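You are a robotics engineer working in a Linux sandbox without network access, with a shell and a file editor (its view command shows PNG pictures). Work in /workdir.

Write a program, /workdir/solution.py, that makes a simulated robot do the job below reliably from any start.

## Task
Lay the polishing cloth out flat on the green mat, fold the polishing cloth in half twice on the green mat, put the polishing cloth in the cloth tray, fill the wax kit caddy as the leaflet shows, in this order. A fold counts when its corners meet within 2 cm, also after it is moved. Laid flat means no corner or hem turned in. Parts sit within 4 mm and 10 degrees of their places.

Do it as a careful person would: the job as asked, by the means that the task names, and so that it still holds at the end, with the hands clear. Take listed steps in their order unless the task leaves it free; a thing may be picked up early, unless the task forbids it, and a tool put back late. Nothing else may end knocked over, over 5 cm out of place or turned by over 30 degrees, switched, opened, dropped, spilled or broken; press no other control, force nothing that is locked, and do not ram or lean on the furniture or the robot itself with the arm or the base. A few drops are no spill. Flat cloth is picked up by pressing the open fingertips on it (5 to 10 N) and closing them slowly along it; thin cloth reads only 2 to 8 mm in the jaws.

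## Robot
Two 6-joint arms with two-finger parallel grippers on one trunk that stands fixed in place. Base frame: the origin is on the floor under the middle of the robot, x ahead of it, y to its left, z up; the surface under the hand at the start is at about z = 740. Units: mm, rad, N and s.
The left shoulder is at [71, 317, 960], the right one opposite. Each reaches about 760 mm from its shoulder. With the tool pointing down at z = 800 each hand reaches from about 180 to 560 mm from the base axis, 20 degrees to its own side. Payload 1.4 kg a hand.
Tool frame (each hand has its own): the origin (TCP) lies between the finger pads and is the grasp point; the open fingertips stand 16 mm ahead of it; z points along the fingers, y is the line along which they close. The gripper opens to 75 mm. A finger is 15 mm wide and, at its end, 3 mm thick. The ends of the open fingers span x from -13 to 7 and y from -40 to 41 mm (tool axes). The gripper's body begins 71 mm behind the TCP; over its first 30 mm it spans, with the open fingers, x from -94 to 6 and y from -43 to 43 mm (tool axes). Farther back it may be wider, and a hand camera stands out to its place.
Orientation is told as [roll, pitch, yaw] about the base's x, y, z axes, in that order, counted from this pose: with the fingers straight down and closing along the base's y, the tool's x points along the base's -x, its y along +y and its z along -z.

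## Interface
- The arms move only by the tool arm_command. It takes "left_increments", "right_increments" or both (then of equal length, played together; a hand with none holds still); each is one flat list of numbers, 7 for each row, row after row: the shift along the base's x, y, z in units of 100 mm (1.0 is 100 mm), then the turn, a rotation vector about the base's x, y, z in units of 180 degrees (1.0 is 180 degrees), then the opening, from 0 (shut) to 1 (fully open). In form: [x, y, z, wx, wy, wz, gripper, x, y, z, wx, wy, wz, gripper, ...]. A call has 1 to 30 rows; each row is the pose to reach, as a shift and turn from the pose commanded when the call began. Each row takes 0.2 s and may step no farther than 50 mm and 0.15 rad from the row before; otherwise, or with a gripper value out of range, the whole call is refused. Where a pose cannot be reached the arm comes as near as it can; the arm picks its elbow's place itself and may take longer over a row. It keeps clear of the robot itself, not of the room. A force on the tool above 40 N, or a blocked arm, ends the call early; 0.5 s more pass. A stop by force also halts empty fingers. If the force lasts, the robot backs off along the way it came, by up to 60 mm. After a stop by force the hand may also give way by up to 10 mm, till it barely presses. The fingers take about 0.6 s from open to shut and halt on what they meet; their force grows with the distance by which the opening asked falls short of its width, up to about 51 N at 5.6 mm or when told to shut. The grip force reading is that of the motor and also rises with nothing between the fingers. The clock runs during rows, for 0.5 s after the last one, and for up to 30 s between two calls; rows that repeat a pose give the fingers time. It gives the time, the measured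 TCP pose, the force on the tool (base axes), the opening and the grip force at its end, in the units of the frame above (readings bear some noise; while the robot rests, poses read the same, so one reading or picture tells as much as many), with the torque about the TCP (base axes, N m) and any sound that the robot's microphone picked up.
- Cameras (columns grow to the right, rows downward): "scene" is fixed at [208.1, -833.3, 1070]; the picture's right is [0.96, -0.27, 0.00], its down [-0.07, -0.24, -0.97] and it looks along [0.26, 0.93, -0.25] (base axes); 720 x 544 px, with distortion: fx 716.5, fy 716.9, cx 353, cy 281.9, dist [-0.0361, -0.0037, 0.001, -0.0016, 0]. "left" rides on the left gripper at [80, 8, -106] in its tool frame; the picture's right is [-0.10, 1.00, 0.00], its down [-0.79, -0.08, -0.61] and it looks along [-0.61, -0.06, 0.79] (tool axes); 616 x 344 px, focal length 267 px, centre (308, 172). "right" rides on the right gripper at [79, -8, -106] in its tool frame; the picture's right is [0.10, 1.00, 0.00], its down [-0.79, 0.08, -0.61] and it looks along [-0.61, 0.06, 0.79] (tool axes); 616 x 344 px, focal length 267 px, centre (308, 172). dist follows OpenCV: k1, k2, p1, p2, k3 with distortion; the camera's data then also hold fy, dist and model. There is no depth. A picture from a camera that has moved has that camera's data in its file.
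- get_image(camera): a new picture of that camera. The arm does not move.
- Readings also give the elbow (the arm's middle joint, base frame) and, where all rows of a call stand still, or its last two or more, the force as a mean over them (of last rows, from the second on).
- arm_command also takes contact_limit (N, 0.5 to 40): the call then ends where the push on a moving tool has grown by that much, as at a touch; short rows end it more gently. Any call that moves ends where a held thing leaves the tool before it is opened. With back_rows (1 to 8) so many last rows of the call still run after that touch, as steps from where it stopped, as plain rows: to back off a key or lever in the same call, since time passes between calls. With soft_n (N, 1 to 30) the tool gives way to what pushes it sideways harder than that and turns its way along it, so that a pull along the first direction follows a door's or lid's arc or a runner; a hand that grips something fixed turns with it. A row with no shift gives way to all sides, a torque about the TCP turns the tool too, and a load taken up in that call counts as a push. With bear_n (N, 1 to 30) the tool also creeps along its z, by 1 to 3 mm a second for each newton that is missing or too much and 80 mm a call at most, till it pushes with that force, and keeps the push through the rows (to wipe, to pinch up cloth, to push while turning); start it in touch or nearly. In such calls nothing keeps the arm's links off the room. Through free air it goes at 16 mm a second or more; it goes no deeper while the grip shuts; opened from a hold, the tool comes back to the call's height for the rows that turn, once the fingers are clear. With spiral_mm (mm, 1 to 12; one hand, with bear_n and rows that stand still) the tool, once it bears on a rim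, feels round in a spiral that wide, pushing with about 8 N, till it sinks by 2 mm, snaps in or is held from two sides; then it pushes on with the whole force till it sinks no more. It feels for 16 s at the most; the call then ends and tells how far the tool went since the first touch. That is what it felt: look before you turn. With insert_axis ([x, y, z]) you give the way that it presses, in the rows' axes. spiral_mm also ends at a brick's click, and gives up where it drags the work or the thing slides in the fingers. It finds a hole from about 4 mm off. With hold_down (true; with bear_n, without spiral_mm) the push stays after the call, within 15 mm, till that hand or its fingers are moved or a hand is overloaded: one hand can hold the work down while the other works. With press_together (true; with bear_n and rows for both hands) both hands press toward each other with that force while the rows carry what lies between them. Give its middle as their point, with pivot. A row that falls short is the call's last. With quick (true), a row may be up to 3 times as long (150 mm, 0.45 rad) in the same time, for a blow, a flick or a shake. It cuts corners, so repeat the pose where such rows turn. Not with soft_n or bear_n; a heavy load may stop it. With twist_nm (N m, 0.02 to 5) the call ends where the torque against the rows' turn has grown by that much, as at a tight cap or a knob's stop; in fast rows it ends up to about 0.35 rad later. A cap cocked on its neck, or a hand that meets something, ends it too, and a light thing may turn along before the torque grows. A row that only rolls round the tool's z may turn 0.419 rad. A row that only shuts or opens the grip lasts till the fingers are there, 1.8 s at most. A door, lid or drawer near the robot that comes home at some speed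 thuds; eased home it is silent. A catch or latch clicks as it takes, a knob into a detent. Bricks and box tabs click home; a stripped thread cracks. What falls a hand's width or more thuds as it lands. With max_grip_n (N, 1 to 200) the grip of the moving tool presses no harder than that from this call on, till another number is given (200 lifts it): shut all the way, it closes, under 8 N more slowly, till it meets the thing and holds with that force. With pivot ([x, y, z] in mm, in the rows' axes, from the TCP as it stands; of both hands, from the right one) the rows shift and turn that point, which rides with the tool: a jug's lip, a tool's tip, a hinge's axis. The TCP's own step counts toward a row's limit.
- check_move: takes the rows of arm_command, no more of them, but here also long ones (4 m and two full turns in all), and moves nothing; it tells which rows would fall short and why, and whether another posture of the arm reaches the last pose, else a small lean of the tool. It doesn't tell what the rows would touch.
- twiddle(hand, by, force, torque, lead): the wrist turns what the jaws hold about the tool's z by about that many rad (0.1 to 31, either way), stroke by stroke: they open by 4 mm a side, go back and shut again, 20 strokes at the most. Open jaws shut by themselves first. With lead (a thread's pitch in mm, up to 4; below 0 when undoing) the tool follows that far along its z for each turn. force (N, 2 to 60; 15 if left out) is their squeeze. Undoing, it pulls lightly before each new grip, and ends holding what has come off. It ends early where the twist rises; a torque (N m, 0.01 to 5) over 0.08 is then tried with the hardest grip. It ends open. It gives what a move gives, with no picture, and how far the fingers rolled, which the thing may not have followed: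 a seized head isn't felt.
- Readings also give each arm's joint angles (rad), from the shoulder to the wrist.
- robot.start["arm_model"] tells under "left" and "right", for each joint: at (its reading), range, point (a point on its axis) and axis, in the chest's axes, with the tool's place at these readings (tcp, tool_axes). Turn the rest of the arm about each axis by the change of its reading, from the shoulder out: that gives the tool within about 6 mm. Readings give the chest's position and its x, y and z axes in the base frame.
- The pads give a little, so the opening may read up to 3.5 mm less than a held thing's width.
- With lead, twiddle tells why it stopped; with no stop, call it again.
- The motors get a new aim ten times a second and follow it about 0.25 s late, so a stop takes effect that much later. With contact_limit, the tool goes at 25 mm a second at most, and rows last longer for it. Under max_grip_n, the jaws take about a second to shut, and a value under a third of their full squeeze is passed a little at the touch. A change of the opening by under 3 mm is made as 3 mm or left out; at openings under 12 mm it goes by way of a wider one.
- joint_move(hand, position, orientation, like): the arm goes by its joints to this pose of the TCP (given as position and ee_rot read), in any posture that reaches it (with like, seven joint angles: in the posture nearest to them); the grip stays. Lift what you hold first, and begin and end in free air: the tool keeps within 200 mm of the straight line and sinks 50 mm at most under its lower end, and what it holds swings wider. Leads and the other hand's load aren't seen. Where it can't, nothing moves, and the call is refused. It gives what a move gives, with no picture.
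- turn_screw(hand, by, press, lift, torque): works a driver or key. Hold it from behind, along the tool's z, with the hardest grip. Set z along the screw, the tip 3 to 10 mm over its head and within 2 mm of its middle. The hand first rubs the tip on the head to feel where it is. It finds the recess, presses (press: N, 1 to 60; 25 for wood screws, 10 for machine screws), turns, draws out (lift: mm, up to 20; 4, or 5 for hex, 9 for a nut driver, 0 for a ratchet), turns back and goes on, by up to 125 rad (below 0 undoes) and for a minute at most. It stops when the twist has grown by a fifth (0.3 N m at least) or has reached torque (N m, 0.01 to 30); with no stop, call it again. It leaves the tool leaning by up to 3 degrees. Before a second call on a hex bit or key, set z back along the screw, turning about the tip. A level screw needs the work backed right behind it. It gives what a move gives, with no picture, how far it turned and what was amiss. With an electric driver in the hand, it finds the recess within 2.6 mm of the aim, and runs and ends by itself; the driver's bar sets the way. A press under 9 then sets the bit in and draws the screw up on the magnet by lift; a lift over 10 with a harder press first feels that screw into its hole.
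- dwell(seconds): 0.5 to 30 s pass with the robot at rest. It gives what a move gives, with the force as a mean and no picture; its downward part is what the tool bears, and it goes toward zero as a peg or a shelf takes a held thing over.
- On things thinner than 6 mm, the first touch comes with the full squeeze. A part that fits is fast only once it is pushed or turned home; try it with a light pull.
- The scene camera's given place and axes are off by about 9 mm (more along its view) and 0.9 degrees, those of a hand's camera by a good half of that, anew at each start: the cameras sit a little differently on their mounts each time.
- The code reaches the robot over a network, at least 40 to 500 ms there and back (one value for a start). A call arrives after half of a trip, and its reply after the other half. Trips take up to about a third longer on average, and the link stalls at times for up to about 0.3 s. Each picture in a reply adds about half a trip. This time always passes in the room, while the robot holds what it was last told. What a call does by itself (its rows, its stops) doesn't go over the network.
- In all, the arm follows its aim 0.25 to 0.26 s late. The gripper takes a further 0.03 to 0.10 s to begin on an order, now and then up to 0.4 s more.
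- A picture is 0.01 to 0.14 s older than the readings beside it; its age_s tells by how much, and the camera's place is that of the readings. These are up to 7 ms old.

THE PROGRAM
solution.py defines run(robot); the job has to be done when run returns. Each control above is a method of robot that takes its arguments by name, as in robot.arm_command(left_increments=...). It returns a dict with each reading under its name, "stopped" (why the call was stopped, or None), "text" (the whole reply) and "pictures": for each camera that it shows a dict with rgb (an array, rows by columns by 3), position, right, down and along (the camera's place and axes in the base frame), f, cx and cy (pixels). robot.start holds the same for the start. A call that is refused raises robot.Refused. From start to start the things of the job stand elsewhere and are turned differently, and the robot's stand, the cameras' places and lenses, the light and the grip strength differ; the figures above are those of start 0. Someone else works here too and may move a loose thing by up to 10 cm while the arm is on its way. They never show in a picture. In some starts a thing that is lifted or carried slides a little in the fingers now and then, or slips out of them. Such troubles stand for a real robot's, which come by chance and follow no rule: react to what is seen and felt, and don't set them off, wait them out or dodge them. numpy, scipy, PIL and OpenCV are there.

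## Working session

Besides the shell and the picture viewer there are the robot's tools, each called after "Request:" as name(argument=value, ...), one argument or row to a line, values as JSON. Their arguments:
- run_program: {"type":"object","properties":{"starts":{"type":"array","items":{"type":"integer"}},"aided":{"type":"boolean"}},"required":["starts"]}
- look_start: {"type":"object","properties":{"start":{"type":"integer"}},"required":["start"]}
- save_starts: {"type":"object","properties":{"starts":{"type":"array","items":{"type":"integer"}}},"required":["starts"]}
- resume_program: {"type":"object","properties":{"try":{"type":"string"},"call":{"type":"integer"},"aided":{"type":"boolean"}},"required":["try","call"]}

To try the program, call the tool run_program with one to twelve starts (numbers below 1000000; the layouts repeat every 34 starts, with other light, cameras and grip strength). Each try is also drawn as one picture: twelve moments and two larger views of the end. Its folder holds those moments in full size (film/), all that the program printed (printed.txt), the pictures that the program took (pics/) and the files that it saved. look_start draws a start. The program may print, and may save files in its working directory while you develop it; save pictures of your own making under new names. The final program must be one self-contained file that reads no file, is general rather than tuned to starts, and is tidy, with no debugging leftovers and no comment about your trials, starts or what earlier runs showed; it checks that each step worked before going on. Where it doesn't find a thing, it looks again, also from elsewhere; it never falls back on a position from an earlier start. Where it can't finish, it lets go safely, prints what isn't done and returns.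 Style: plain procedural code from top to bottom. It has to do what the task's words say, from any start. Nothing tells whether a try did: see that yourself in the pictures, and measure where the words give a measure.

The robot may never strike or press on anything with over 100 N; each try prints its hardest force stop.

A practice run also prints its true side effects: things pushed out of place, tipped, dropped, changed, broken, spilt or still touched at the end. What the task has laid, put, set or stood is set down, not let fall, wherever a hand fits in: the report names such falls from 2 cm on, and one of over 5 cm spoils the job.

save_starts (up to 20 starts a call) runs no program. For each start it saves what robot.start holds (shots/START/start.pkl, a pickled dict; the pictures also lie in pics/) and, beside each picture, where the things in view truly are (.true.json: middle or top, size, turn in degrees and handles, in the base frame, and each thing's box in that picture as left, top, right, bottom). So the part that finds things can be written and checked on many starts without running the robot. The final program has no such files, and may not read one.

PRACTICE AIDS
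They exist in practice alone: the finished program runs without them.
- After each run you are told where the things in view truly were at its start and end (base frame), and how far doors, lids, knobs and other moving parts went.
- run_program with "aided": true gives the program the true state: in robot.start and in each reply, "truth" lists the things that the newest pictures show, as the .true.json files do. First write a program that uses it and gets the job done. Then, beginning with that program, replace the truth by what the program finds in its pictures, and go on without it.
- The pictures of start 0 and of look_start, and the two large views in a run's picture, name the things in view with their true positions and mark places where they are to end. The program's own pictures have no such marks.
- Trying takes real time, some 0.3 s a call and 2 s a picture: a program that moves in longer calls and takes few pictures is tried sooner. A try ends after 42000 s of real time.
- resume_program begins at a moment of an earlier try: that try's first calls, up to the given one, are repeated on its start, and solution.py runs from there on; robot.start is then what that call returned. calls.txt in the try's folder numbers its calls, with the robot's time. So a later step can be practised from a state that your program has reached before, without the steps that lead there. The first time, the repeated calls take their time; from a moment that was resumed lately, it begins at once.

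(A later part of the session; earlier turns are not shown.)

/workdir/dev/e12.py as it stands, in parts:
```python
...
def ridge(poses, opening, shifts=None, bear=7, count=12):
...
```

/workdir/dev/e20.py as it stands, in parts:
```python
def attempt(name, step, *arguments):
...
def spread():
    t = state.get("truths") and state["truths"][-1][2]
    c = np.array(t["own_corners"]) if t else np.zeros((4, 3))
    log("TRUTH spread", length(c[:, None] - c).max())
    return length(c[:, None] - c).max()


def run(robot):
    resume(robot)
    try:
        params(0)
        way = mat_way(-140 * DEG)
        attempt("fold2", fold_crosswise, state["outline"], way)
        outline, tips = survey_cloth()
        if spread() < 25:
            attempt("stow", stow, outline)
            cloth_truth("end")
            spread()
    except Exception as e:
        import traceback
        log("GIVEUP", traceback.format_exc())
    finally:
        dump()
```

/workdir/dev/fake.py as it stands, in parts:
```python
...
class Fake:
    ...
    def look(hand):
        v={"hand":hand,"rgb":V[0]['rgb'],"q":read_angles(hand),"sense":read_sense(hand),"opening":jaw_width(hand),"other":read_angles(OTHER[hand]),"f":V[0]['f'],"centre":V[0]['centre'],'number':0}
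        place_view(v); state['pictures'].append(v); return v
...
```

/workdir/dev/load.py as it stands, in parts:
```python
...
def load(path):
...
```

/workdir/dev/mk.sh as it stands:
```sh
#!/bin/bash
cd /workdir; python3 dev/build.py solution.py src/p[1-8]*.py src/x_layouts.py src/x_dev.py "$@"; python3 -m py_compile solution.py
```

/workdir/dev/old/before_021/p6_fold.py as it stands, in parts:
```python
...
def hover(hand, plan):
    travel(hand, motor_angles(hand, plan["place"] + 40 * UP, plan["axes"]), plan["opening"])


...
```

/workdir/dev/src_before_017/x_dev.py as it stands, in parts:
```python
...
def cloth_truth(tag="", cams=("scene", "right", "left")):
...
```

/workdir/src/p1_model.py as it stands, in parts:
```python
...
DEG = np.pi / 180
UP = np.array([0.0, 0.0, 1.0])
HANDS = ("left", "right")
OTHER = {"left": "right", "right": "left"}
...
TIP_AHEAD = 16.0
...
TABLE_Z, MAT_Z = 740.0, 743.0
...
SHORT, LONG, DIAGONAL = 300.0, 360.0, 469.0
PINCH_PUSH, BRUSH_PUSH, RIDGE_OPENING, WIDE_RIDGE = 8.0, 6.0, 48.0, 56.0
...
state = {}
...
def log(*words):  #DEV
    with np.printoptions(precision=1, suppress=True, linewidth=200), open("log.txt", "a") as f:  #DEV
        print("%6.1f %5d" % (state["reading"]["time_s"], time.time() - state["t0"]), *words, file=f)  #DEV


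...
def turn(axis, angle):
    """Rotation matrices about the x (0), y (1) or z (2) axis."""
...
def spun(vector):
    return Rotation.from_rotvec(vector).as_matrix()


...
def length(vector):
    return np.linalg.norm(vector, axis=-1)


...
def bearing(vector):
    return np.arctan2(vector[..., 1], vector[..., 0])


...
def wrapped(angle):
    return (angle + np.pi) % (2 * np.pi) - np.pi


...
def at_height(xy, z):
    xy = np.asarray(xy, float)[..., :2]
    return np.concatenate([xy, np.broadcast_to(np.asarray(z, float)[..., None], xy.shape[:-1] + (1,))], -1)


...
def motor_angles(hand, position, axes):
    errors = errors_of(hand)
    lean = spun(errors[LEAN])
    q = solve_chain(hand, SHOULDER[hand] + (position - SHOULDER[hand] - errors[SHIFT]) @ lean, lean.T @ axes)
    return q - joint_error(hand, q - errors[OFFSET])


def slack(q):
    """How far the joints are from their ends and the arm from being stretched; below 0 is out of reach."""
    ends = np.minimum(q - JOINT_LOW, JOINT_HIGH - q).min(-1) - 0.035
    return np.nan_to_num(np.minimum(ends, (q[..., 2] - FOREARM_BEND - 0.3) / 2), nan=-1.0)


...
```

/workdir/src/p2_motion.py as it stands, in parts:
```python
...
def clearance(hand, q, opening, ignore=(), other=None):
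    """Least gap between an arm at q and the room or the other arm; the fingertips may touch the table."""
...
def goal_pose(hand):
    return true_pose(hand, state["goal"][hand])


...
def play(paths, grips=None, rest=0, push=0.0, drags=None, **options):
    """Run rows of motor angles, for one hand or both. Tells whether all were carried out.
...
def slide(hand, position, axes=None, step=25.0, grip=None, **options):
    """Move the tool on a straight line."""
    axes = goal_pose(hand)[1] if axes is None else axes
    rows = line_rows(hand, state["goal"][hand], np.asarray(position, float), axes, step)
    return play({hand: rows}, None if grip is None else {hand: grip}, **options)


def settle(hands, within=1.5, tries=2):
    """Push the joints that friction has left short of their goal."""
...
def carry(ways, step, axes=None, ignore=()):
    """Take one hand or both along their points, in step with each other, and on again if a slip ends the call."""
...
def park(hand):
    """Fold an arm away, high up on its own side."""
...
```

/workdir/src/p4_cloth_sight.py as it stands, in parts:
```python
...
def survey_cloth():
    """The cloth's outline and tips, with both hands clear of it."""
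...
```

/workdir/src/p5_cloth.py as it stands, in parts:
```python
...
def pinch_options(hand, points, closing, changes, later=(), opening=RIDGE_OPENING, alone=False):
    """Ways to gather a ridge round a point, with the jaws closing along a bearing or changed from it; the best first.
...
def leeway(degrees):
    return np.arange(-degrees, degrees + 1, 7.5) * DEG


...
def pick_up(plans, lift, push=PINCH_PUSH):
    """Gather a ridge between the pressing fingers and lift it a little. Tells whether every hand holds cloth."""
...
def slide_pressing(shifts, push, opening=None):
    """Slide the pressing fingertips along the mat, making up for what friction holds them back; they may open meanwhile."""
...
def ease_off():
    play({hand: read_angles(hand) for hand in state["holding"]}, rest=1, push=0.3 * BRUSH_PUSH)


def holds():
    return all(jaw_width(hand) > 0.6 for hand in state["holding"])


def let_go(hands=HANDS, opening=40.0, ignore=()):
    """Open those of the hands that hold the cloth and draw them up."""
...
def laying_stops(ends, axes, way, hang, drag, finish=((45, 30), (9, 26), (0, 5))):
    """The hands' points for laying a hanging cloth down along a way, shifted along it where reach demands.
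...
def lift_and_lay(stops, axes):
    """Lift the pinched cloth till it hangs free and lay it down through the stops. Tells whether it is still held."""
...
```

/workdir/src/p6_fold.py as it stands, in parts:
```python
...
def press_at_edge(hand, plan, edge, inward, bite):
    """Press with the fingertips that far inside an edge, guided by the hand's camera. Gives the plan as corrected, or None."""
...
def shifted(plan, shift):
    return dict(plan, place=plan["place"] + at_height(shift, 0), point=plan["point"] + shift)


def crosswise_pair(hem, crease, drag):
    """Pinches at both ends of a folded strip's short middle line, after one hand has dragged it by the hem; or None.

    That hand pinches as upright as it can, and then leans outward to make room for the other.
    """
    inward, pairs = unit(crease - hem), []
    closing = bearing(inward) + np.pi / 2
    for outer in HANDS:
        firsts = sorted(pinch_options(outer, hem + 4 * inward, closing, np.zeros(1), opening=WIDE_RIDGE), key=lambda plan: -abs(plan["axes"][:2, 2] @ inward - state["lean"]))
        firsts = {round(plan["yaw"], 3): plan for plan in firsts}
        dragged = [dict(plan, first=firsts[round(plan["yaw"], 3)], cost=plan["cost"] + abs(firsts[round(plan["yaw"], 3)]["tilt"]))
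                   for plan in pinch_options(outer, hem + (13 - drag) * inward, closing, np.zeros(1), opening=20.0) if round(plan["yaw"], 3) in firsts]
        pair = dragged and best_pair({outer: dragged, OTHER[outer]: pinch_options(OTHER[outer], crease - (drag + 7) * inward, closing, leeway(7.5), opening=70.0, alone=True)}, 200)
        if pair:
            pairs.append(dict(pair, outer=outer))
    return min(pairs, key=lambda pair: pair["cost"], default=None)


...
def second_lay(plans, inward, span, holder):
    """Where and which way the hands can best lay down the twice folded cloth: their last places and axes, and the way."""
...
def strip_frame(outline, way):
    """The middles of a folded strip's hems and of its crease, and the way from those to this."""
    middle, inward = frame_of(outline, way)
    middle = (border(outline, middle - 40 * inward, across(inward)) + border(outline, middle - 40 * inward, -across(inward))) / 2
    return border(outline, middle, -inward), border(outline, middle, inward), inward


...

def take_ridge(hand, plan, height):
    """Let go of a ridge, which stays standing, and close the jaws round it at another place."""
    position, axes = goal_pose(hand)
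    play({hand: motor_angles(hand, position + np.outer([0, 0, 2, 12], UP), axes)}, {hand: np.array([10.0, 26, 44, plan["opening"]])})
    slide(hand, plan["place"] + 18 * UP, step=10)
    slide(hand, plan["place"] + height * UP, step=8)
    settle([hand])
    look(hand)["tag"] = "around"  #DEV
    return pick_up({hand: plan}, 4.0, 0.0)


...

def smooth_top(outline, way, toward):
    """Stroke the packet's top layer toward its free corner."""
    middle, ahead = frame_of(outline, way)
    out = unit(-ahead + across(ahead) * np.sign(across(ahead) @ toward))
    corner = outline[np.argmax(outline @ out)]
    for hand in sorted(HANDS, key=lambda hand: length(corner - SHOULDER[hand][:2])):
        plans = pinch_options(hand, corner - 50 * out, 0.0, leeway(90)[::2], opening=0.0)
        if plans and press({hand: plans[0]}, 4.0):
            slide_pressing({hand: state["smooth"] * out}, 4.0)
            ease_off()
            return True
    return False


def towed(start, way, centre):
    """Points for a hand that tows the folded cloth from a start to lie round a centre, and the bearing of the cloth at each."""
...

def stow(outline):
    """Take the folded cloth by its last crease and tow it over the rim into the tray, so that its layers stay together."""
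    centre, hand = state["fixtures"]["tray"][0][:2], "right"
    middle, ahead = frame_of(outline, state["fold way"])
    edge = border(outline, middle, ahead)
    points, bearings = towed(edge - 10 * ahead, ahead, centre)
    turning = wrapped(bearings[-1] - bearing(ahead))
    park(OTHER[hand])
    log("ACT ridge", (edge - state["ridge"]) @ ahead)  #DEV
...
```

Request:
resume_program(
  try="022_start5",
  call=249,
  aided=true,
)

```text
start 5: the program ran to its end; ended at 514 s after 62 calls; force stops 0; side effects: none; picture: runs/027_start5/film.png
truly, at the start (base frame, mm): polishing cloth middle [392.0, 108.0, 764.0], its own corners [[403.0, 176.0, 746.0], [485.0, 132.0, 750.0], [333.0, 54.0, 744.0], [378.0, 186.0, 746.0]], 26% lying open; green mat top [390.0, 100.0, 743.0], turned -90.0 degrees; tray top [390.0, -255.0, 744.0], turned -90.0 degrees; wax kit caddy middle [490.0, 491.0, 755.0], turned -90.0 degrees; polish bottle middle [371.0, 427.0, 797.0], turned -96.0 degrees; glass rinse bottle middle [369.0, 361.0, 795.0], turned 114.0 degrees; tire gel bottle middle [314.0, 484.0, 790.0], turned -84.0 degrees; detailing brush middle [652.0, 375.0, 806.0], turned -98.0 degrees; car wax tin middle [276.0, 388.0, 763.0], turned 148.0 degrees; buffing pad middle [371.0, 590.0, 767.0], turned 158.0 degrees; waxing pad middle [286.0, 560.0, 767.0], turned -135.0 degrees; cloth tray middle [390.0, -255.0, 754.0], turned -90.0 degrees
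truly, at the end (base frame, mm): polishing cloth middle [416.0, 82.0, 755.0], its own corners [[420.0, 175.0, 744.0], [399.0, 182.0, 757.0], [378.0, 187.0, 747.0], [376.0, 167.0, 745.0]], 24% lying open; green mat top [390.0, 100.0, 743.0], turned -90.0 degrees; tray top [390.0, -255.0, 744.0], turned -90.0 degrees; wax kit caddy middle [490.0, 491.0, 755.0], turned -90.0 degrees; polish bottle middle [371.0, 427.0, 797.0], turned -96.0 degrees; glass rinse bottle middle [369.0, 361.0, 795.0], turned 114.0 degrees; tire gel bottle middle [314.0, 484.0, 790.0], turned -84.0 degrees; detailing brush middle [652.0, 375.0, 806.0], turned -98.0 degrees; car wax tin middle [276.0, 388.0, 763.0], turned 148.0 degrees; waxing pad middle [286.0, 560.0, 767.0], turned -135.0 degrees; drying block middle [652.0, 375.0, 755.0], turned -98.0 degrees; cloth tray middle [390.0, -255.0, 754.0], turned -90.0 degrees; leaflet middle [788.0, 84.0, 873.0], turned -88.0 degrees
```

```bash
cd /workdir; r=$(ls -d runs/*_start5 | tail -1); echo $r; grep -E "TRUTH|BITE|PINCHED|ACT|DONE|TROUBLE|GIVEUP|STOP" $r/log.txt | cut -c1-200
```

```text
runs/027_start5
 425.5     6 ACT fold2 left 0.9571855613924656 [('l', 0, 39, -28, 'camera in 0.9 lean in -0.5'), ('r', 0, 39, 32, 'camera in 0.8 lean in 0.5'), ('f', 0, 39, 4, 'camera in 1.0 lean in 0.1')]
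 435.0    40 BITE left 14.33043322283135 aside -0.9066214526852265
 443.4   116 BITE left 5.020328452662733 aside -2.0758566441667483
 449.0   161 PINCHED [('left', 2.4, 0, 39, 4)]
 449.0   163 TRUTH hem [[167, -94, 9], [-40, 147, 3], [-39, 154, 1], [166, -89, 1]] open 0.49 top 25.0 sides [318.   7. 318.   9.] diag [322. 313.]
 464.7   272 PINCHED [('left', 3.3, 0, 39, 4)]
 464.7   275 TRUTH again [[160, -64, 2], [-16, 135, 1], [-35, 152, 1], [166, -89, 1]] open 0.47 top 36.0 sides [266.  25. 314.  26.] diag [291. 289.]
 467.4   293 TRUTH dragged [[161, -61, 2], [-6, 131, 1], [-26, 145, 1], [164, -88, 1]] open 0.42 top 77.0 sides [254.  24. 301.  27.] diag [278. 277.]
 486.3   439 PINCHED [('right', 3.0, 0, 39, 32)]
 486.3   443 TRUTH rim [[157, -69, 6], [-10, 125, 1], [-30, 137, 1], [156, -91, 1]] open 0.38 top 70.0 sides [256.  23. 294.  23.] diag [278. 272.]
 486.3   443 ACT span 122.88313605178486
 486.3   447 ACT lay2 0.7211129689685183 [ 60.1 -60.1] -45.55833457768835
 492.9   505 TRUTH hanging [[-87, 109, 60], [-102, 147, 65], [-113, 136, 36], [-133, 113, 54]] open 0.09 top 244.0 sides [41. 33. 35. 47.] diag [45. 47.]
 500.7   578 TRUTH held [[30, 75, 1], [12, 83, 12], [-9, 89, 4], [-14, 67, 4]] open 0.2 top 67.0 sides [23. 23. 23. 45.] diag [42. 32.]
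 505.4   612 DONE fold2 True
 513.0   632 TRUTH survey [[30, 75, 1], [9, 82, 14], [-12, 87, 4], [-14, 67, 2]] open 0.24 top 48.0 sides [26. 24. 20. 45.] diag [44. 30.]
 513.0   632 TRUTH spread 44.73253849269008
```

```bash
cd /workdir/dev; python3 - <<'E'
import pickle
v=pickle.load(open('../runs/027_start5/views.pkl','rb'))
vs=v if isinstance(v,list) else v.get('views',v)
print([(i,x.get('tag'),x.get('hand')) for i,x in enumerate(vs)])
E
sed -n 1,30p v10.py; python3 v10.py 027 5:0-20 4 1.0
```

```text
[(0, 'edge', 'left'), (1, 'pinch', 'left'), (2, 'edge', 'left'), (3, 'slid', 'left'), (4, 'pinch', 'left'), (5, 'edge', 'left'), (6, 'lifted', 'left'), (7, 'first', 'left'), (8, 'around', 'left'), (9, 'lifted', 'left'), (10, 'dragged', 'left'), (11, 'around', 'right'), (12, 'lifted', 'right'), (13, 'held', 'right'), (14, 'held', 'left'), (15, 'opened', 'left'), (16, 'opened', 'right'), (17, None, 'left'), (18, None, 'left')]
# python3 v10.py RUN start:lo-hi[,..] cols scale : tagged fingertip crops in a range of picture numbers
from load import *
run=sys.argv[1]; ims=[]
for spec in sys.argv[2].split(','):
    s,r=spec.split(':'); lo,hi=map(int,r.split('-'))
    V=load(f'{run}_start{s}')
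    for hand in HANDS:
        for v in V:
            if lo<=v['number']<=hi and v.get('tag') and v['hand']==hand:
                ims.append(label(v['rgb'][20:290,148:468].copy(),f"{s}/{v['number']} {hand[0]} {v['tag']}"))
show(ims,int(sys.argv[3]),'m',float(sys.argv[4]))
```

View /workdir/view/m.png

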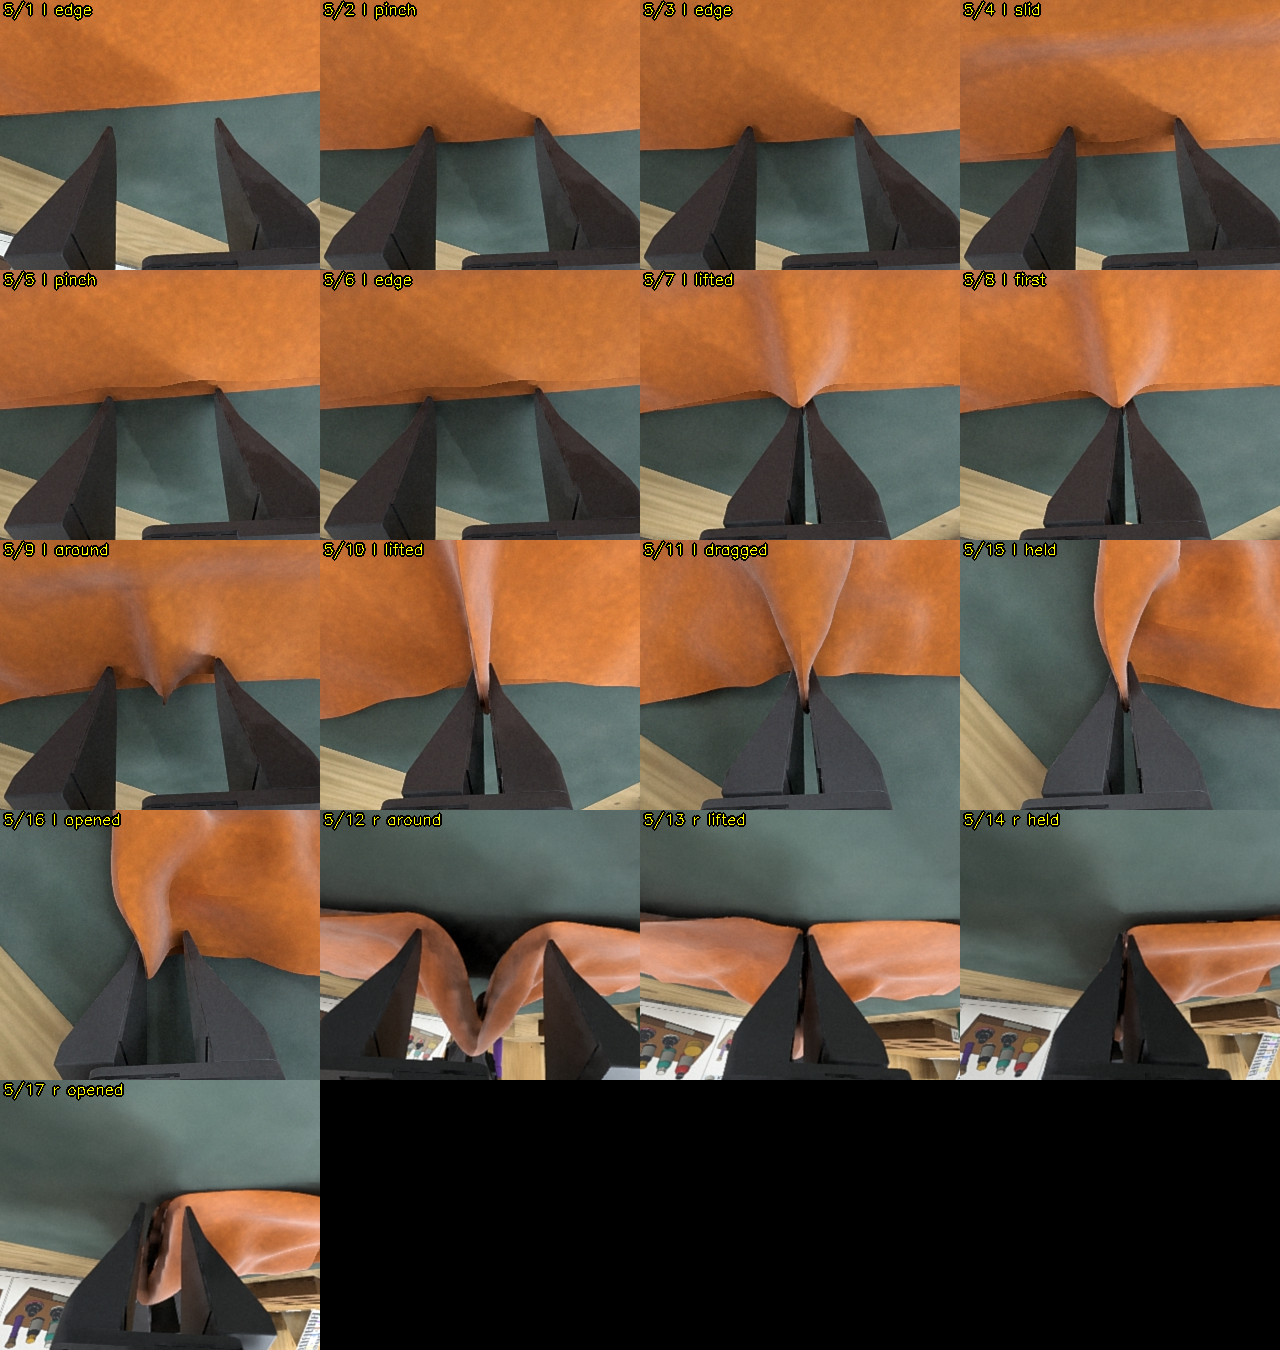

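```bash
cd /workdir
sed -n '/^def play/,/^def settle/p;/^def route/,$p' src/p2_motion.py; sed -n '/^def tool_turn/,/^def /p' src/p1_model.py
```

```text
def play(paths, grips=None, rest=0, push=0.0, drags=None, **options):
    """Run rows of motor angles, for one hand or both. Tells whether all were carried out.

    The fingertips press down with push, and sideways with their hand's drag times as much.
    """
    grips, drags = grips or {}, drags or {}
    count = rest + max([len(rows) for rows in paths.values()] + [np.size(grip) for grip in grips.values()])
    tracks, pieces = {}, np.ones(count, int)
    for hand in set(paths) | set(grips):
        rows, grip = np.reshape(paths.get(hand, state["goal"][hand]), (-1, 6)), np.atleast_1d(grips.get(hand, state["grip"][hand]))
        if np.isnan(rows).any():
            raise GiveUp("a pose is out of reach")
        aims = motor_aims(hand, prolonged(rows, count), np.outer(prolonged(np.atleast_1d(push), count), np.r_[drags.get(hand, (0, 0)), -1]))
        tracks[hand] = aims, prolonged(grip, count)
        fine = row_effort(hand, between(aims, np.arange(4 * count + 1) / 4), 46.0, 0.138).reshape(count, 4)
        pieces = np.maximum(pieces, np.ceil(4 * fine.max(1)).astype(int))
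    marks = np.concatenate([row + np.arange(1, number + 1) / number for row, number in enumerate(pieces)])
    for begin in range(0, len(marks), 30):
        increments = {}
        for hand, (aims, grip) in tracks.items():
            chunk = marks[begin:begin + 30]
            increments[hand + "_increments"] = to_increments(hand, between(aims, chunk), grip[np.ceil(chunk - 1e-9).astype(int) - 1])
        try:
            reading = state["reading"] = state["robot"].arm_command(**increments, **options)
        except state["robot"].Refused:
            reading = dict(state["reading"], stopped="refused")
        state.setdefault("calls", []).append(({hand: state["aim"][hand].copy() for hand in HANDS}, {k: v for k, v in reading.items() if k not in ("pictures", "text")}, options))  #DEV
        for hand in tracks:  #DEV
            log(" ", hand, len(increments[hand + "_increments"]) // 7, "rows to", goal_pose(hand)[0], "off", tool_pose(hand)[0] - goal_pose(hand)[0], "F", reading[hand + "_force"], "w", jaw_width(hand), reading["stopped"] or "", [(k, v) for k, v in reading.items() if not k.startswith(("left_", "right_", "chest", "time", "text", "pictures", "stopped", "truth", "left joints", "right joints", "stops so far"))] or "")  #DEV
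        if reading["stopped"] or any("out of reach" in key for key in reading):
            log("  TEXT", reading["stopped"], [line for line in reading["text"].splitlines() if not line.startswith(("left_", "right_", "chest", "time", "left joints", "right joints"))])  #DEV
            state["stopped"] = str(reading["stopped"])
            for hand in HANDS:
                if "now the measured one" in state["stopped"]:
                    take_over(hand, read_angles(hand))
                elif hand in tracks:
                    command_afresh(hand)
            return False
    return True


def take_over(hand, q):
    state["goal"][hand] = state["aim"][hand] = q
    state["sense"][hand], state["push"][hand] = np.zeros(6), np.zeros(3)


def command_afresh(hand):
    """After a call that ended early, command the pose at which the arm stands, or one a little higher."""
    reading, q = state["reading"], read_angles(hand)
    _, _, position, axes = chain(hand, q)
    for rise in (0.0, 10.0, 25.0):
        try:
            state["reading"] = state["robot"].joint_move(hand=hand, position=(position + rise * UP).tolist(),
                                                         orientation=reading[hand + "_ee_rot"], like=reading[hand + "_joint angles"])
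        except state["robot"].Refused as e:
            log("  TEXT afresh", e)  #DEV
            continue
        q = solve_chain(hand, position + rise * UP, axes)
        break
    take_over(hand, read_angles(hand) if np.isnan(q).any() else q)


def between(rows, marks):
    return np.stack([np.interp(marks, np.arange(len(rows)), column) for column in rows.T], -1)


def prolonged(rows, count):
    return rows[np.minimum(np.arange(count), len(rows) - 1)]


def row_effort(hand, rows, step, swing):
    """The steps from row to row, as shares of the longest allowed shift or turn."""
    _, _, positions, axes = chain(hand, rows)
    turns = Rotation.from_matrix(axes[1:] @ np.swapaxes(axes[:-1], 1, 2)).magnitude()
    return np.maximum(length(np.diff(positions, axis=0)) / step, turns / swing)


def motor_aims(hand, rows, pushes):
    """The aims for the motors, from the present one on: each joint is led by as much as friction and the push hold it back."""
    aims = [state["aim"][hand]]
    for q, push in zip(rows, pushes):
        changed = np.any(q != state["goal"][hand]) or np.any(push != state["push"][hand])
        state["sense"][hand] = np.clip(state["sense"][hand] + (q - state["goal"][hand]) / 0.003, -1, 1)
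        state["goal"][hand], state["push"][hand] = q, push
        aims.append(q + FRICTION_LAG * state["sense"][hand] + yielding(hand, q, push) if changed else aims[-1])
    return np.array(aims)


def to_increments(hand, aims, grips):
    _, _, origin, origin_axes = chain(hand, state["aim"][hand])
    _, _, positions, axes = chain(hand, aims)
    state["aim"][hand], state["grip"][hand] = aims[-1], grips[-1]
    rows = np.c_[(positions - origin) / 100, turn_between(origin_axes, axes) / np.pi, np.clip(np.divide(grips, FULL_OPENING), 0, 1)]
    return rows.ravel().tolist()


def slide(hand, position, axes=None, step=25.0, grip=None, **options):
    """Move the tool on a straight line."""
    axes = goal_pose(hand)[1] if axes is None else axes
    rows = line_rows(hand, state["goal"][hand], np.asarray(position, float), axes, step)
    return play({hand: rows}, None if grip is None else {hand: grip}, **options)


def settle(hands, within=1.5, tries=2):
def route(hand, end, opening, ignore=(), step=42.0, load=None):
    """Rows to a posture that keep clear of the room: direct if possible, else over the top."""
    start = state["goal"][hand]

    def gaps(rows):
        gap = clearance(hand, rows, opening, ignore)
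        position, axes = true_pose(hand, rows)
        gap = np.minimum(gap, position[:, 2] - MAT_Z)
        if load is not None:
            points = position[:, None] + load @ np.swapaxes(axes, 1, 2)
            gap = np.minimum(gap, np.minimum(room_distance(points, ignore), points[..., 2] - TABLE_Z).min(-1))
        return gap

    first, last = gaps(np.array([start, end]))
    best, best_score = None, -np.inf
    for away, toward in sorted(itertools.product(((0, 0), (50, 0), (110, 0), (30, 65), (180, 0)), repeat=2), key=np.sum):
        stops = [start, raised(hand, start, *away) if any(away) else start, raised(hand, end, *toward) if any(toward) else end, end]
        if any(stop is None for stop in stops):
            continue
        legs = [(a, b) for a, b in zip(stops, stops[1:]) if a is not b]
        fine = np.vstack([joint_rows(hand, a, b, 14.0) for a, b in legs])
        way = np.cumsum(length(np.diff(true_pose(hand, np.vstack([start, fine]))[0], axis=0)))
        wanted = np.minimum(25, np.minimum(first - 2 + 0.2 * way, last - 2 + 0.2 * (way[-1] - way)))
        score = (gaps(fine) - wanted).min()
        if score > best_score:
            best, best_score = legs, score
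        if score >= 0:
            break
    if best_score < -15:
        return None
    return np.vstack([joint_rows(hand, a, b, step) for a, b in best])


def leaning(hand, position, axes):
    """Tilt, side tilt and spin of the tool, counted from the way that the arm reaches; the spin within the wrist's range."""
    rest = turn(2, -bearing(position - SHOULDER[hand])) @ axes @ TOOL_DOWN
    return np.stack([-np.arctan2(rest[..., 0, 2], rest[..., 2, 2]), -np.arcsin(rest[..., 1, 2]),
                     np.clip(np.arctan2(rest[..., 1, 0], rest[..., 1, 1]), -1.85, 1.85)], -1)


def tilted_postures(hand, positions, leanings, ignore=()):
    """For each position the postures with that leaning and any further tilt, and what each of them costs."""
    tilt, side, spin = leanings.T[..., None]
    options = motor_angles(hand, positions[:, None], tool_turn(bearing(positions - SHOULDER[hand])[:, None], tilt + EXTRA_TILTS, side, spin))
    usable = (slack(options) > 0) & (np.abs(tilt + EXTRA_TILTS) < 40 * DEG + (positions[:, 2:] - MAT_Z - 20) / 200)
    gap = np.zeros(usable.shape)
    gap[usable] = clearance(hand, options[usable], 10.0, ("arm", *ignore))
    return options, np.where(gap > 0, EXTRA_TILTS ** 2 + (np.maximum(20 - gap, 0) / 10) ** 2, np.inf)


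def carry_rows(hand, positions, axes, ignore=()):
    """Rows that take the TCP through the positions and end with these axes, tilted outward as far as the arm needs.

    A position that cannot be held is drawn toward the middle of the arm's range.
    """
    leanings = np.linspace(leaning(hand, *goal_pose(hand)), leaning(hand, positions[-1], axes), len(positions) + 1)[1:]
    options, cost = tilted_postures(hand, positions, leanings, ignore)
    for _ in range(20):
        beyond = ~np.isfinite(cost.min(1))
        if not beyond.any():
            break
        log("BEYOND", hand, positions[beyond].round().tolist())  #DEV
        easy = SHOULDER[hand] + at_height(380 * unit((positions - SHOULDER[hand])[:, :2]), -60)
        positions = positions + 8 * beyond[:, None] * unit(easy - positions)
        options[beyond], cost[beyond] = tilted_postures(hand, positions[beyond], leanings[beyond], ignore)
    else:
        raise GiveUp("the %s hand cannot carry the cloth that way" % hand)
    cost[-1] *= 20
    jump = 16 * (EXTRA_TILTS[:, None] - EXTRA_TILTS) ** 2
    total, came_from = 16 * EXTRA_TILTS ** 2 + cost[0], []
    for row_cost in cost[1:]:
        came_from.append(np.argmin(total + jump, 1))
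        total = np.min(total + jump, 1) + row_cost
    chosen = [int(np.argmin(total))]
    for links in came_from[::-1]:
        chosen.append(links[chosen[-1]])
    return options[np.arange(len(positions)), chosen[::-1]]


def parted(paths, ignore):
    """Both arms' rows with the tools leant so that the arms keep a gap; the TCPs go the same way."""
    poses = {hand: true_pose(hand, rows) for hand, rows in paths.items()}
    blend = np.maximum(1 - np.abs(np.linspace(0, 5, len(paths["left"]) + 1)[1:, None] - np.arange(1, 6)), 0)
    best, random = np.zeros((2, 5, 3)), np.random.default_rng(0)
    for spread in np.geomspace(0.25, 0.04, 30):
        trials = best + spread * random.normal(size=(24, 2, 5, 3)) * (random.random((24, 2, 5, 1)) < 0.35)
        trials[0] = best
        rows, cost = {}, 0.0
        for hand, lean in zip(HANDS, np.moveaxis(blend @ trials, 1, 0)):
            rows[hand] = motor_angles(hand, poses[hand][0], spun(lean.reshape(-1, 3)).reshape(lean.shape + (3,)) @ poses[hand][1])
            cost = cost + length(lean) ** 2 + 1000 * np.maximum(-slack(rows[hand]), 0)
            cost = cost + (np.maximum(12 - clearance(hand, rows[hand], 10.0, ("arm", *ignore)), 0) / 7) ** 2
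        cost = cost + (np.maximum(18 - arms_gap("left", rows["left"], rows["right"]), 0) / 7) ** 2
        chosen = np.argmin(np.nan_to_num(cost.sum(1), nan=np.inf))
        best = trials[chosen]
    return {hand: rows[hand][chosen] for hand in HANDS}


def carry(ways, step, axes=None, ignore=()):
    """Take one hand or both along their points, in step with each other, and on again if a slip ends the call."""
    ways = {hand: np.vstack([goal_pose(hand)[0], way]) for hand, way in ways.items()}
    legs = np.max([length(np.diff(way, axis=0)) for way in ways.values()], 0)
    along = np.r_[0, np.cumsum(legs + 1e-6)]
    marks = np.linspace(0, along[-1], int(np.ceil(along[-1] / step)) + 1)[1:]
    courses = {hand: (np.stack([np.interp(marks, along, column) for column in way.T], -1), axes[hand] if axes else goal_pose(hand)[1])
               for hand, way in ways.items()}
    paths = {hand: carry_rows(hand, *course, ignore) for hand, course in courses.items()}
    if len(paths) == 2 and arms_gap("left", paths["left"], paths["right"]).min() < 12:
        paths = parted(paths, ignore)
    if len(paths) == 2:  #DEV
        log("GAP", int(arms_gap("left", paths["left"], paths["right"]).min()))  #DEV
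    for _ in range(3):
        if play(paths):
            return True
        if "left the tool" not in state["stopped"]:
            break
        reached = np.argmin(sum(length(rows - state["goal"][hand]) for hand, rows in paths.items()))
        paths = {hand: rows[reached:] for hand, rows in paths.items()}
    return False


def within_reach(points, axes, way, most=240):
    """The least shift along a way after which each hand can hold its point, with a little to spare; or None."""
    for shift in sorted(np.arange(-most, most + 1, 10.0), key=abs):
        for hand, point in points.items():
            positions = point + np.outer([shift - 6, shift + 6], at_height(way, 0))
            if not np.isfinite(tilted_postures(hand, positions, leaning(hand, positions, axes[hand]))[1].min(1)).all():
                break
        else:
            return shift
    return None


def travel(hand, end, grip=None, ignore=(), step=42.0, load=None):
    """Go to a posture through free air. Tells whether the arm got there."""
    opening = state["grip"][hand] if grip is None else grip
    for _ in range(2):
        rows = route(hand, end, max(opening, jaw_width(hand)), ignore, step, load)
        if rows is not None and play({hand: rows}, {hand: opening}):
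            return True
        if OTHER[hand] not in state["holding"]:
            park(OTHER[hand])
    return False


def park(hand):
    """Fold an arm away, high up on its own side."""
    sign = 1 if hand == "left" else -1
    q = np.array([sign * 0.75, -0.15, 1.65, 1.35, 0.0, 0.0])
    if np.abs(state["goal"][hand] - q).max() > 0.05:
        rows = route(hand, q, jaw_width(hand))
        if rows is not None:
            play({hand: rows})


def tool_turn(yaw, tilt=0.0, side=0.0, spin=0.0):
    """Tool axes: fingers down and facing yaw, then tilted forward, to the side, and spun."""
    return turn(2, yaw) @ turn(1, -np.asarray(tilt)) @ turn(0, side) @ turn(2, spin) @ TOOL_DOWN


# ---------------------------------------------------------------- arm model

def chain(hand, q):
```

```bash
cd /workdir; python3 - <<'E'
import re
p='src/p6_fold.py'
s=open(p).read()
a=s.index('def take_ridge'); b=s.index('def smooth_top')
s=s[:a]+'''def close_round(hand, plan, height):
    """Lower the open jaws round a standing ridge, clear of the flat cloth beside it, and shut them."""
    state["holding"][hand] = plan
    slide(hand, plan["place"] + height * UP, plan["axes"], 12)
    settle([hand])
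    look(hand)["tag"] = "around"  #DEV
    return pick_up({hand: plan}, 2.0, 0.0)


def fold_crosswise(outline, way):
    """Raise a ridge along the strip's short middle line, hang the strip by both its ends, and lay it down sideways.

    A pinch takes one layer only, so the upper hem is pushed back first; it then rides on the lower one's ridge.
    """
    hem, crease, inward = strip_frame(outline, way)
    pair = crosswise_pair(hem, crease, state["drag"])
    if pair is None:
        return False
    plans, outer, holder = pair["plans"], pair["outer"], OTHER[pair["outer"]]
    log("ACT fold2", outer, pair["cost"], [(hand[0], int(plan["change"] / DEG), int(plan["yaw"] / DEG), int(plan["tilt"] / DEG), "camera in %.1f lean in %.1f" % (plan["axes"][:2, 0] @ inward, -plan["axes"][:2, 2] @ inward)) for hand, plan in [*pair["plans"].items(), ("first", plans[outer]["first"])]])  #DEV
    park(holder)
    plan = press_at_edge(outer, plans[outer]["first"], hem, inward, 15.0)
    if not plan:
        return False
    hem = plan["point"] - 15 * inward
    slide_pressing({outer: state["back"] * inward}, BRUSH_PUSH)
    ease_off()
    plan = press_at_edge(outer, plan, hem, inward, state["bite"])
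    if not (plan and pick_up({outer: plan}, 4.0)):
        return False
    cloth_truth("hem")  #DEV
    hem, axes = plan["point"] - (state["bite"] + state["drag"]) * inward, plans[outer]["axes"]
    carry({outer: [at_height(hem, MAT_Z + state["rise"]) - TIP_AHEAD * axes[:, 2]]}, 4, {outer: axes})
    cloth_truth("dragged")  #DEV
    look(outer)["tag"] = "dragged"  #DEV
    plans = {hand: shifted(plan, hem + depth * inward - plan["point"]) for (hand, plan), depth in (((outer, plans[outer]), state["deeper"]), ((holder, plans[holder]), SHORT / 2 - 12))}
    if not (hover(holder, plans[holder]) and close_round(holder, plans[holder], state["crease height"])):
        return False
    cloth_truth("rim")  #DEV
    play({}, {outer: np.array([10.0, 26, 44, 64])})
    look(outer)["tag"] = "open"  #DEV
    slide(outer, plans[outer]["place"] + (state["rise"] - 4) * UP, step=10)
    if not close_round(outer, plans[outer], state["crease height"]):
        return False
    cloth_truth("again")  #DEV
    span = length((goal_pose("left")[0] - goal_pose("right")[0])[:2]) + state["stretch"]
    log("ACT span", span)  #DEV
    ends, axes, way = second_lay(plans, inward, span, holder)
    state["fold way"], state["hem side"] = way, ends[outer] - ends[holder]
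    held = lift_and_lay(laying_stops(ends, axes, way, LONG / 2 - 35, 90, state["finish"]), axes)
    state["ridge"] = sum(goal_pose(hand)[0] + TIP_AHEAD * goal_pose(hand)[1][:, 2] for hand in HANDS)[:2] / 2
    let_go(opening=state["release"])
    return held


def draw_even(hand="right"):
    """Take the packet by its standing crease, lean that forward and draw it a little, so that all layers reach equally far."""
    way = state["fold way"]
    park(OTHER[hand])
    best = (np.inf,)
    for plan in pinch_options(hand, state["ridge"], bearing(way), leeway(0), (), 44.0):
        for degrees in (50, 45, 40, 35, 30, 20):
            axes = spun(degrees * DEG * np.cross(UP, at_height(way, 0))) @ plan["axes"]
            end = at_height(state["ridge"] + 28 * way, MAT_Z + 11) - TIP_AHEAD * axes[:, 2]
            q = motor_angles(hand, end - np.outer([0, 55], axes[:, 2]), axes)
            if slack(q).min() > 0.01 and clearance(hand, q, 30.0, ("arm",)).min() > 1:
                best = min(best, (plan["cost"] - 3 * degrees * DEG, plan, end, axes), key=lambda option: option[0])
                break
    _, plan, end, axes = best
    log("ACT even", plan["tilt"] / DEG, axes[:, 2])
    if not (hover(hand, plan) and close_round(hand, plan, state["stow height"])):
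        return False
    cloth_truth("taken")  #DEV
    slide(hand, end, axes, 4)
    look(hand)["tag"] = "drawn"  #DEV
    cloth_truth("drawn")  #DEV
    play({}, {hand: np.array([8.0, 16, 22])})
    look(hand)["tag"] = "opened"  #DEV
    slide(hand, end - 55 * axes[:, 2] + 4 * UP, axes, 12)
    look(hand)["tag"] = "clear"  #DEV
    cloth_truth("clear")  #DEV
    state["leaning"] = dict(plan, place=end, axes=axes)
    return True


'''+s[b:]
s=s.replace('hem + (13 - drag) * inward, closing, np.zeros(1), opening=20.0)','hem + (state["deeper"] - drag) * inward, closing, np.zeros(1), opening=20.0)')
s=s.replace('crease - (drag + 7) * inward','crease - (drag + 12) * inward')
a=s.index('def stow(outline)')
s=s[:a]+'''def stow(hand="right"):
    """Take the folded cloth by its last crease and tow it over the rim into the tray, so that its layers stay together."""
    centre, ahead, plan = state["fixtures"]["tray"][0][:2], state["fold way"], state["leaning"]
    slide(hand, plan["place"] + 3 * UP, plan["axes"], 10, grip=30.0)
    settle([hand])
    look(hand)["tag"] = "around"  #DEV
    if not pick_up({hand: plan}, 4.0, 0.0):
        return False
    cloth_truth("taken")  #DEV
    points, bearings = towed(plan["place"][:2], ahead, centre)
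    turning = wrapped(bearings[-1] - bearing(ahead))
    run = np.r_[0, np.cumsum(length(np.diff(points, axis=0)))]
    rises = np.minimum(np.minimum(20 + 1.3 * run, state["stow lift"]), 9 + 1.1 * (run[-1] - run))
    points = at_height(points, MAT_Z + TIP_AHEAD + rises)
    axes = {hand: turn(2, turning) @ plan["axes"]}
    carry({hand: points[:22]}, 14, {hand: turn(2, wrapped(bearings[21] - bearing(ahead))) @ plan["axes"]}, ("tray",))
    cloth_truth("lifted")  #DEV
    look(hand)["tag"] = "lifted"  #DEV
    held = carry({hand: points[22:]}, 14, axes, ("tray",)) and holds()
    cloth_truth("held")  #DEV
    look(hand)["tag"] = "held"  #DEV
    let_go(opening=22.0, ignore=("tray",))
    return held
'''
open(p,'w').write(s)
p='dev/e20.py'
s=open(p).read()
s=re.sub(r'state.update\(\{"topple".*?\}\)\n', '''state.update({"topple": 0, "back": 13, "bite": 6.0, "lean": -0.05, "drag": 20.0, "rise": 32.0, "crease height": 11.0, "stretch": 2.0, "release": 22.0, "stow height": 10.0, "stow lift": 80, "smooth": 20.0,
                  "deeper": 30.0, "finish": ((75, 32), (48, 12), (0, 10))})\n''', s, flags=re.S)
s=s.replace('''        outline, tips = survey_cloth()
        if spread() < 25:
            attempt("stow", stow, outline)
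            cloth_truth("end")
            spread()
''','''        outline, tips = survey_cloth()
        if spread() < 36 and draw_even():
            if spread() < 26:
                attempt("stow", stow)
                cloth_truth("end")
                spread()
''')
open(p,'w').write(s)
E
cat dev/t18.py; sed -n '/^def line_rows/,/^def /p;/^def straight/,/^def /p' src/p2_motion.py; cat src/x_dev.py
```

```text
# dry run of the resume driver with the fake robot
from fake import *
import base64,zlib,traceback
kept=pickle.loads(zlib.decompress(base64.b64decode(S.RESUME)))
fake_world(kept['layout']); state.update(kept); state['detail']=0
S.cloth_truth=lambda *a:None; S.edge_shift=lambda *a:0.0; S.dump=lambda *a:None; S.resume=lambda r:None
S.cloth_outline=lambda *a: kept['outline']
S.log=lambda *w: print(*w) if w[0].startswith(('ACT','GAP','DONE','TROUBLE','GIVE','BEYOND','shifts','PINCHED')) else None
S.run(state['robot'])
def straight(first, second, count):
    """Poses on the line from one pose to another, without the first."""
    share = np.arange(1, count + 1)[:, None] / count
    return first[0] + share * (second[0] - first[0]), spun(share * turn_between(first[1], second[1])) @ first[1]


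def line_rows(hand, start, position, axes, step):
def line_rows(hand, start, position, axes, step):
    first = true_pose(hand, start)
    count = max(length(position - first[0]) / step, length(turn_between(first[1], axes)) / min(0.12, step / 120))
    return motor_angles(hand, *straight(first, (position, axes), int(np.ceil(count + 1e-6))))


def joint_rows(hand, start, end, step):
def dump(name="views"):
    keep = [{k: v for k, v in view.items() if k not in ("soft",)} for view in state["pictures"]]
    pickle.dump({"views": keep, **{k: v for k, v in state.items() if k not in ("robot", "pictures", "reading")}, "reading": {k: v for k, v in state["reading"].items() if k != "pictures"}}, open(name + ".pkl", "wb"))


def truth(name, cam="scene"):
    r = state["robot"].get_image(camera=cam)
    for t in r.get("truth", []):
        if t["name"] == name:
            return t


SHAPES = {"polish bottle": [(21, 115)], "glass rinse bottle": [(19, 110)], "tire gel bottle": [(17, 100)], "detailing brush": [(13, 129), (35, 30)],
          "car wax tin": [(28, 46)], "buffing pad": [(23, 55)], "waxing pad": [(23, 55)]}


def layout():
    if "layout" in state:
        return state["layout"]
    things = {t["name"]: t for t in state["robot"].start["truth"]}
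    return min(LAYOUTS, key=lambda s: sum(length(np.array(things[k]["centre"][:2]) - v) for k, v in LAYOUTS[s].items() if k in things))


def from_true(xy):
    return from_local("mat", np.asarray(xy, float)[..., :2] - LAYOUTS[layout()]["cloth tray"] - (0, 355))


def true_room():
    x, y, yaw = errors_of("mat")
    for name, shape in SHAPES.items():
        state["parts"][name] = {"xy": from_true(LAYOUTS[layout()][name]), "foot": 740.0, "shape": shape}
    state["fixtures"]["tray"] = (at_height(from_local("mat", (0, -355)), 754), turn(2, yaw), np.array([128, 113, 14.0]))
    state["fixtures"]["leaflet"] = (np.array([x + 228 + 65 + 40, y - 30, 872 - 20]), turn(1, 0.46), np.array([45, 260, 150.0]))


def cloth_truth(tag="", cams=("scene", "right", "left")):
    t = None
    for cam in cams:
        t = t or truth("polishing cloth", cam)
    if t is None:
        return None
    c = np.array(t["own_corners"])
    log("TRUTH", tag, np.c_[c[:, :2] - LAYOUTS[layout()]["cloth tray"] - (0, 355), c[:, 2] - 743].astype(int).tolist(), "open", t["lies_open"], "top", t["top_z"] - 743, "sides", length(c - np.roll(c, -1, 0)).round(), "diag", length(c[:2] - c[2:]).round())
    state.setdefault("truths", []).append((len(state["pictures"]), tag, t))
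    return t
```

```bash
cd /workdir/dev; ./mk.sh src/x_resume.py dev/e20.py; W=2 python3 t18.py 2>&1 | tail -30 | cut -c1-200
```

```text
ACT fold2 left 1.0531394857643672 [('l', 0, 39, -32, 'camera in 0.8 lean in -0.5'), ('r', 0, 39, 36, 'camera in 0.8 lean in 0.6'), ('f', 0, 39, 4, 'camera in 1.0 lean in 0.1')]
PINCHED [('left', 2.0, 0, 39, 4)]
PINCHED [('right', 2.0, 0, 39, 36)]
PINCHED [('left', 2.0, 0, 39, -32)]
ACT span 118.8294626988385
ACT lay2 0.4209341110163535 [ 60.1 -60.1] -45.55833457768835
shifts [0.0, 0.0, 0.0, 0.0, 0.0, 0.0, 0.0]
GAP 15
GAP 17
GAP 23
DONE fold2 True
```

```bash
cd /workdir/dev; sed -i 's/^S.run(state/S.spread=lambda: 0\nS.run(state/' t18.py; W=2 python3 t18.py 2>&1 | tail -12 | cut -c1-300
```

```text
PINCHED [('left', 2.0, 0, 39, -32)]
ACT span 118.8294626988385
ACT lay2 0.4209341110163535 [ 60.1 -60.1] -45.55833457768835
shifts [0.0, 0.0, 0.0, 0.0, 0.0, 0.0, 0.0]
GAP 15
GAP 17
GAP 23
DONE fold2 True
ACT even 24.0 [-0.2  0.8 -0.6]
PINCHED [('right', 2.0, 0, 44, 24)]
PINCHED [('right', 2.0, 0, 44, 24)]
DONE stow True
```

Request:
resume_program(
  try="022_start5",
  call=249,
  aided=true,
)

```text
start 5: the program ran to its end; ended at 511 s after 61 calls; force stops 0; side effects: none; picture: runs/028_start5/film.png
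truly, at the start (base frame, mm): polishing cloth middle [392.0, 108.0, 764.0], its own corners [[403.0, 176.0, 746.0], [485.0, 132.0, 750.0], [333.0, 54.0, 744.0], [378.0, 186.0, 746.0]], 26% lying open; green mat top [390.0, 100.0, 743.0], turned -90.0 degrees; tray top [390.0, -255.0, 744.0], turned -90.0 degrees; wax kit caddy middle [490.0, 491.0, 755.0], turned -90.0 degrees; polish bottle middle [371.0, 427.0, 797.0], turned -96.0 degrees; glass rinse bottle middle [369.0, 361.0, 795.0], turned 114.0 degrees; tire gel bottle middle [314.0, 484.0, 790.0], turned -84.0 degrees; detailing brush middle [652.0, 375.0, 806.0], turned -98.0 degrees; car wax tin middle [276.0, 388.0, 763.0], turned 148.0 degrees; buffing pad middle [371.0, 590.0, 767.0], turned 158.0 degrees; waxing pad middle [286.0, 560.0, 767.0], turned -135.0 degrees; cloth tray middle [390.0, -255.0, 754.0], turned -90.0 degrees
truly, at the end (base frame, mm): polishing cloth middle [431.0, 91.0, 750.0], its own corners [[430.0, 167.0, 744.0], [432.0, 187.0, 760.0], [407.0, 203.0, 750.0], [422.0, 195.0, 752.0]], 27% lying open; green mat top [390.0, 100.0, 743.0], turned -90.0 degrees; tray top [390.0, -255.0, 744.0], turned -90.0 degrees; wax kit caddy middle [490.0, 491.0, 755.0], turned -90.0 degrees; polish bottle middle [371.0, 427.0, 797.0], turned -96.0 degrees; glass rinse bottle middle [369.0, 361.0, 795.0], turned 114.0 degrees; tire gel bottle middle [314.0, 484.0, 790.0], turned -84.0 degrees; detailing brush middle [652.0, 375.0, 806.0], turned -98.0 degrees; car wax tin middle [276.0, 388.0, 763.0], turned 148.0 degrees; waxing pad middle [286.0, 560.0, 767.0], turned -135.0 degrees; drying block middle [652.0, 375.0, 755.0], turned -98.0 degrees; cloth tray middle [390.0, -255.0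, 754.0], turned -90.0 degrees
```

```bash
cd /workdir; r=$(ls -d runs/*_start5 | tail -1); echo $r; grep -E "TRUTH|BITE|PINCHED|ACT|DONE|TROUBLE|GIVEUP|STOP|TEXT" $r/log.txt | cut -c1-200; cd dev; python3 v10.py 028 5:7-40 5 0.9
```

```text
runs/028_start5
 425.5     8 ACT fold2 left 1.0531394857643672 [('l', 0, 39, -32, 'camera in 0.8 lean in -0.5'), ('r', 0, 39, 36, 'camera in 0.8 lean in 0.6'), ('f', 0, 39, 4, 'camera in 1.0 lean in 0.1')]
 434.9    42 BITE left 15.03387168472084 aside 0.5017869363111502
 443.4   116 BITE left 5.913725606664545 aside -3.2256944258432876
 449.0   179 PINCHED [('left', 2.7, 0, 39, 4)]
 449.0   182 TRUTH hem [[166, -94, 8], [-38, 147, 3], [-37, 154, 1], [164, -87, 1]] open 0.49 top 27.0 sides [316.   7. 314.  10.] diag [321. 309.]
 451.9   210 TRUTH dragged [[167, -94, 6], [-25, 145, 3], [-25, 152, 1], [166, -85, 1]] open 0.43 top 68.0 sides [307.   7. 304.  10.] diag [312. 299.]
 464.2   329 PINCHED [('right', 2.4, 0, 39, 36)]
 464.2   333 TRUTH rim [[160, -96, 7], [-23, 143, 3], [-23, 150, 1], [160, -88, 1]] open 0.41 top 64.0 sides [301.   7. 300.  10.] diag [307. 295.]
 482.5   495 PINCHED [('left', 6.3, 0, 39, -32)]
 482.5   498 TRUTH again [[159, -79, 10], [-11, 134, 3], [-21, 148, 1], [160, -79, 1]] open 0.4 top 56.0 sides [273.  17. 290.   9.] diag [290. 273.]
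 482.5   498 ACT span 118.82945295267805
 482.5   502 ACT lay2 0.4209342935057489 [ 60.1 -60.1] -45.55833457768835
 489.0   570 TRUTH hanging [[-9, 112, 63], [-98, 209, 88], [-70, 162, 20], [-50, 161, 35]] open 0.11 top 220.0 sides [134.  87.  25.  70.] diag [90. 86.]
 497.6   650 TRUTH held [[40, 67, 1], [43, 88, 15], [17, 103, 6], [32, 95, 8]] open 0.22 top 56.0 sides [25. 31. 17. 30.] diag [43. 15.]
 502.6   709 DONE fold2 True
 510.4   735 TRUTH survey [[40, 67, 1], [42, 87, 17], [17, 103, 7], [32, 95, 9]] open 0.27 top 33.0 sides [26. 31. 17. 30.] diag [43. 15.]
 510.4   735 TRUTH spread 43.139309220245984
```

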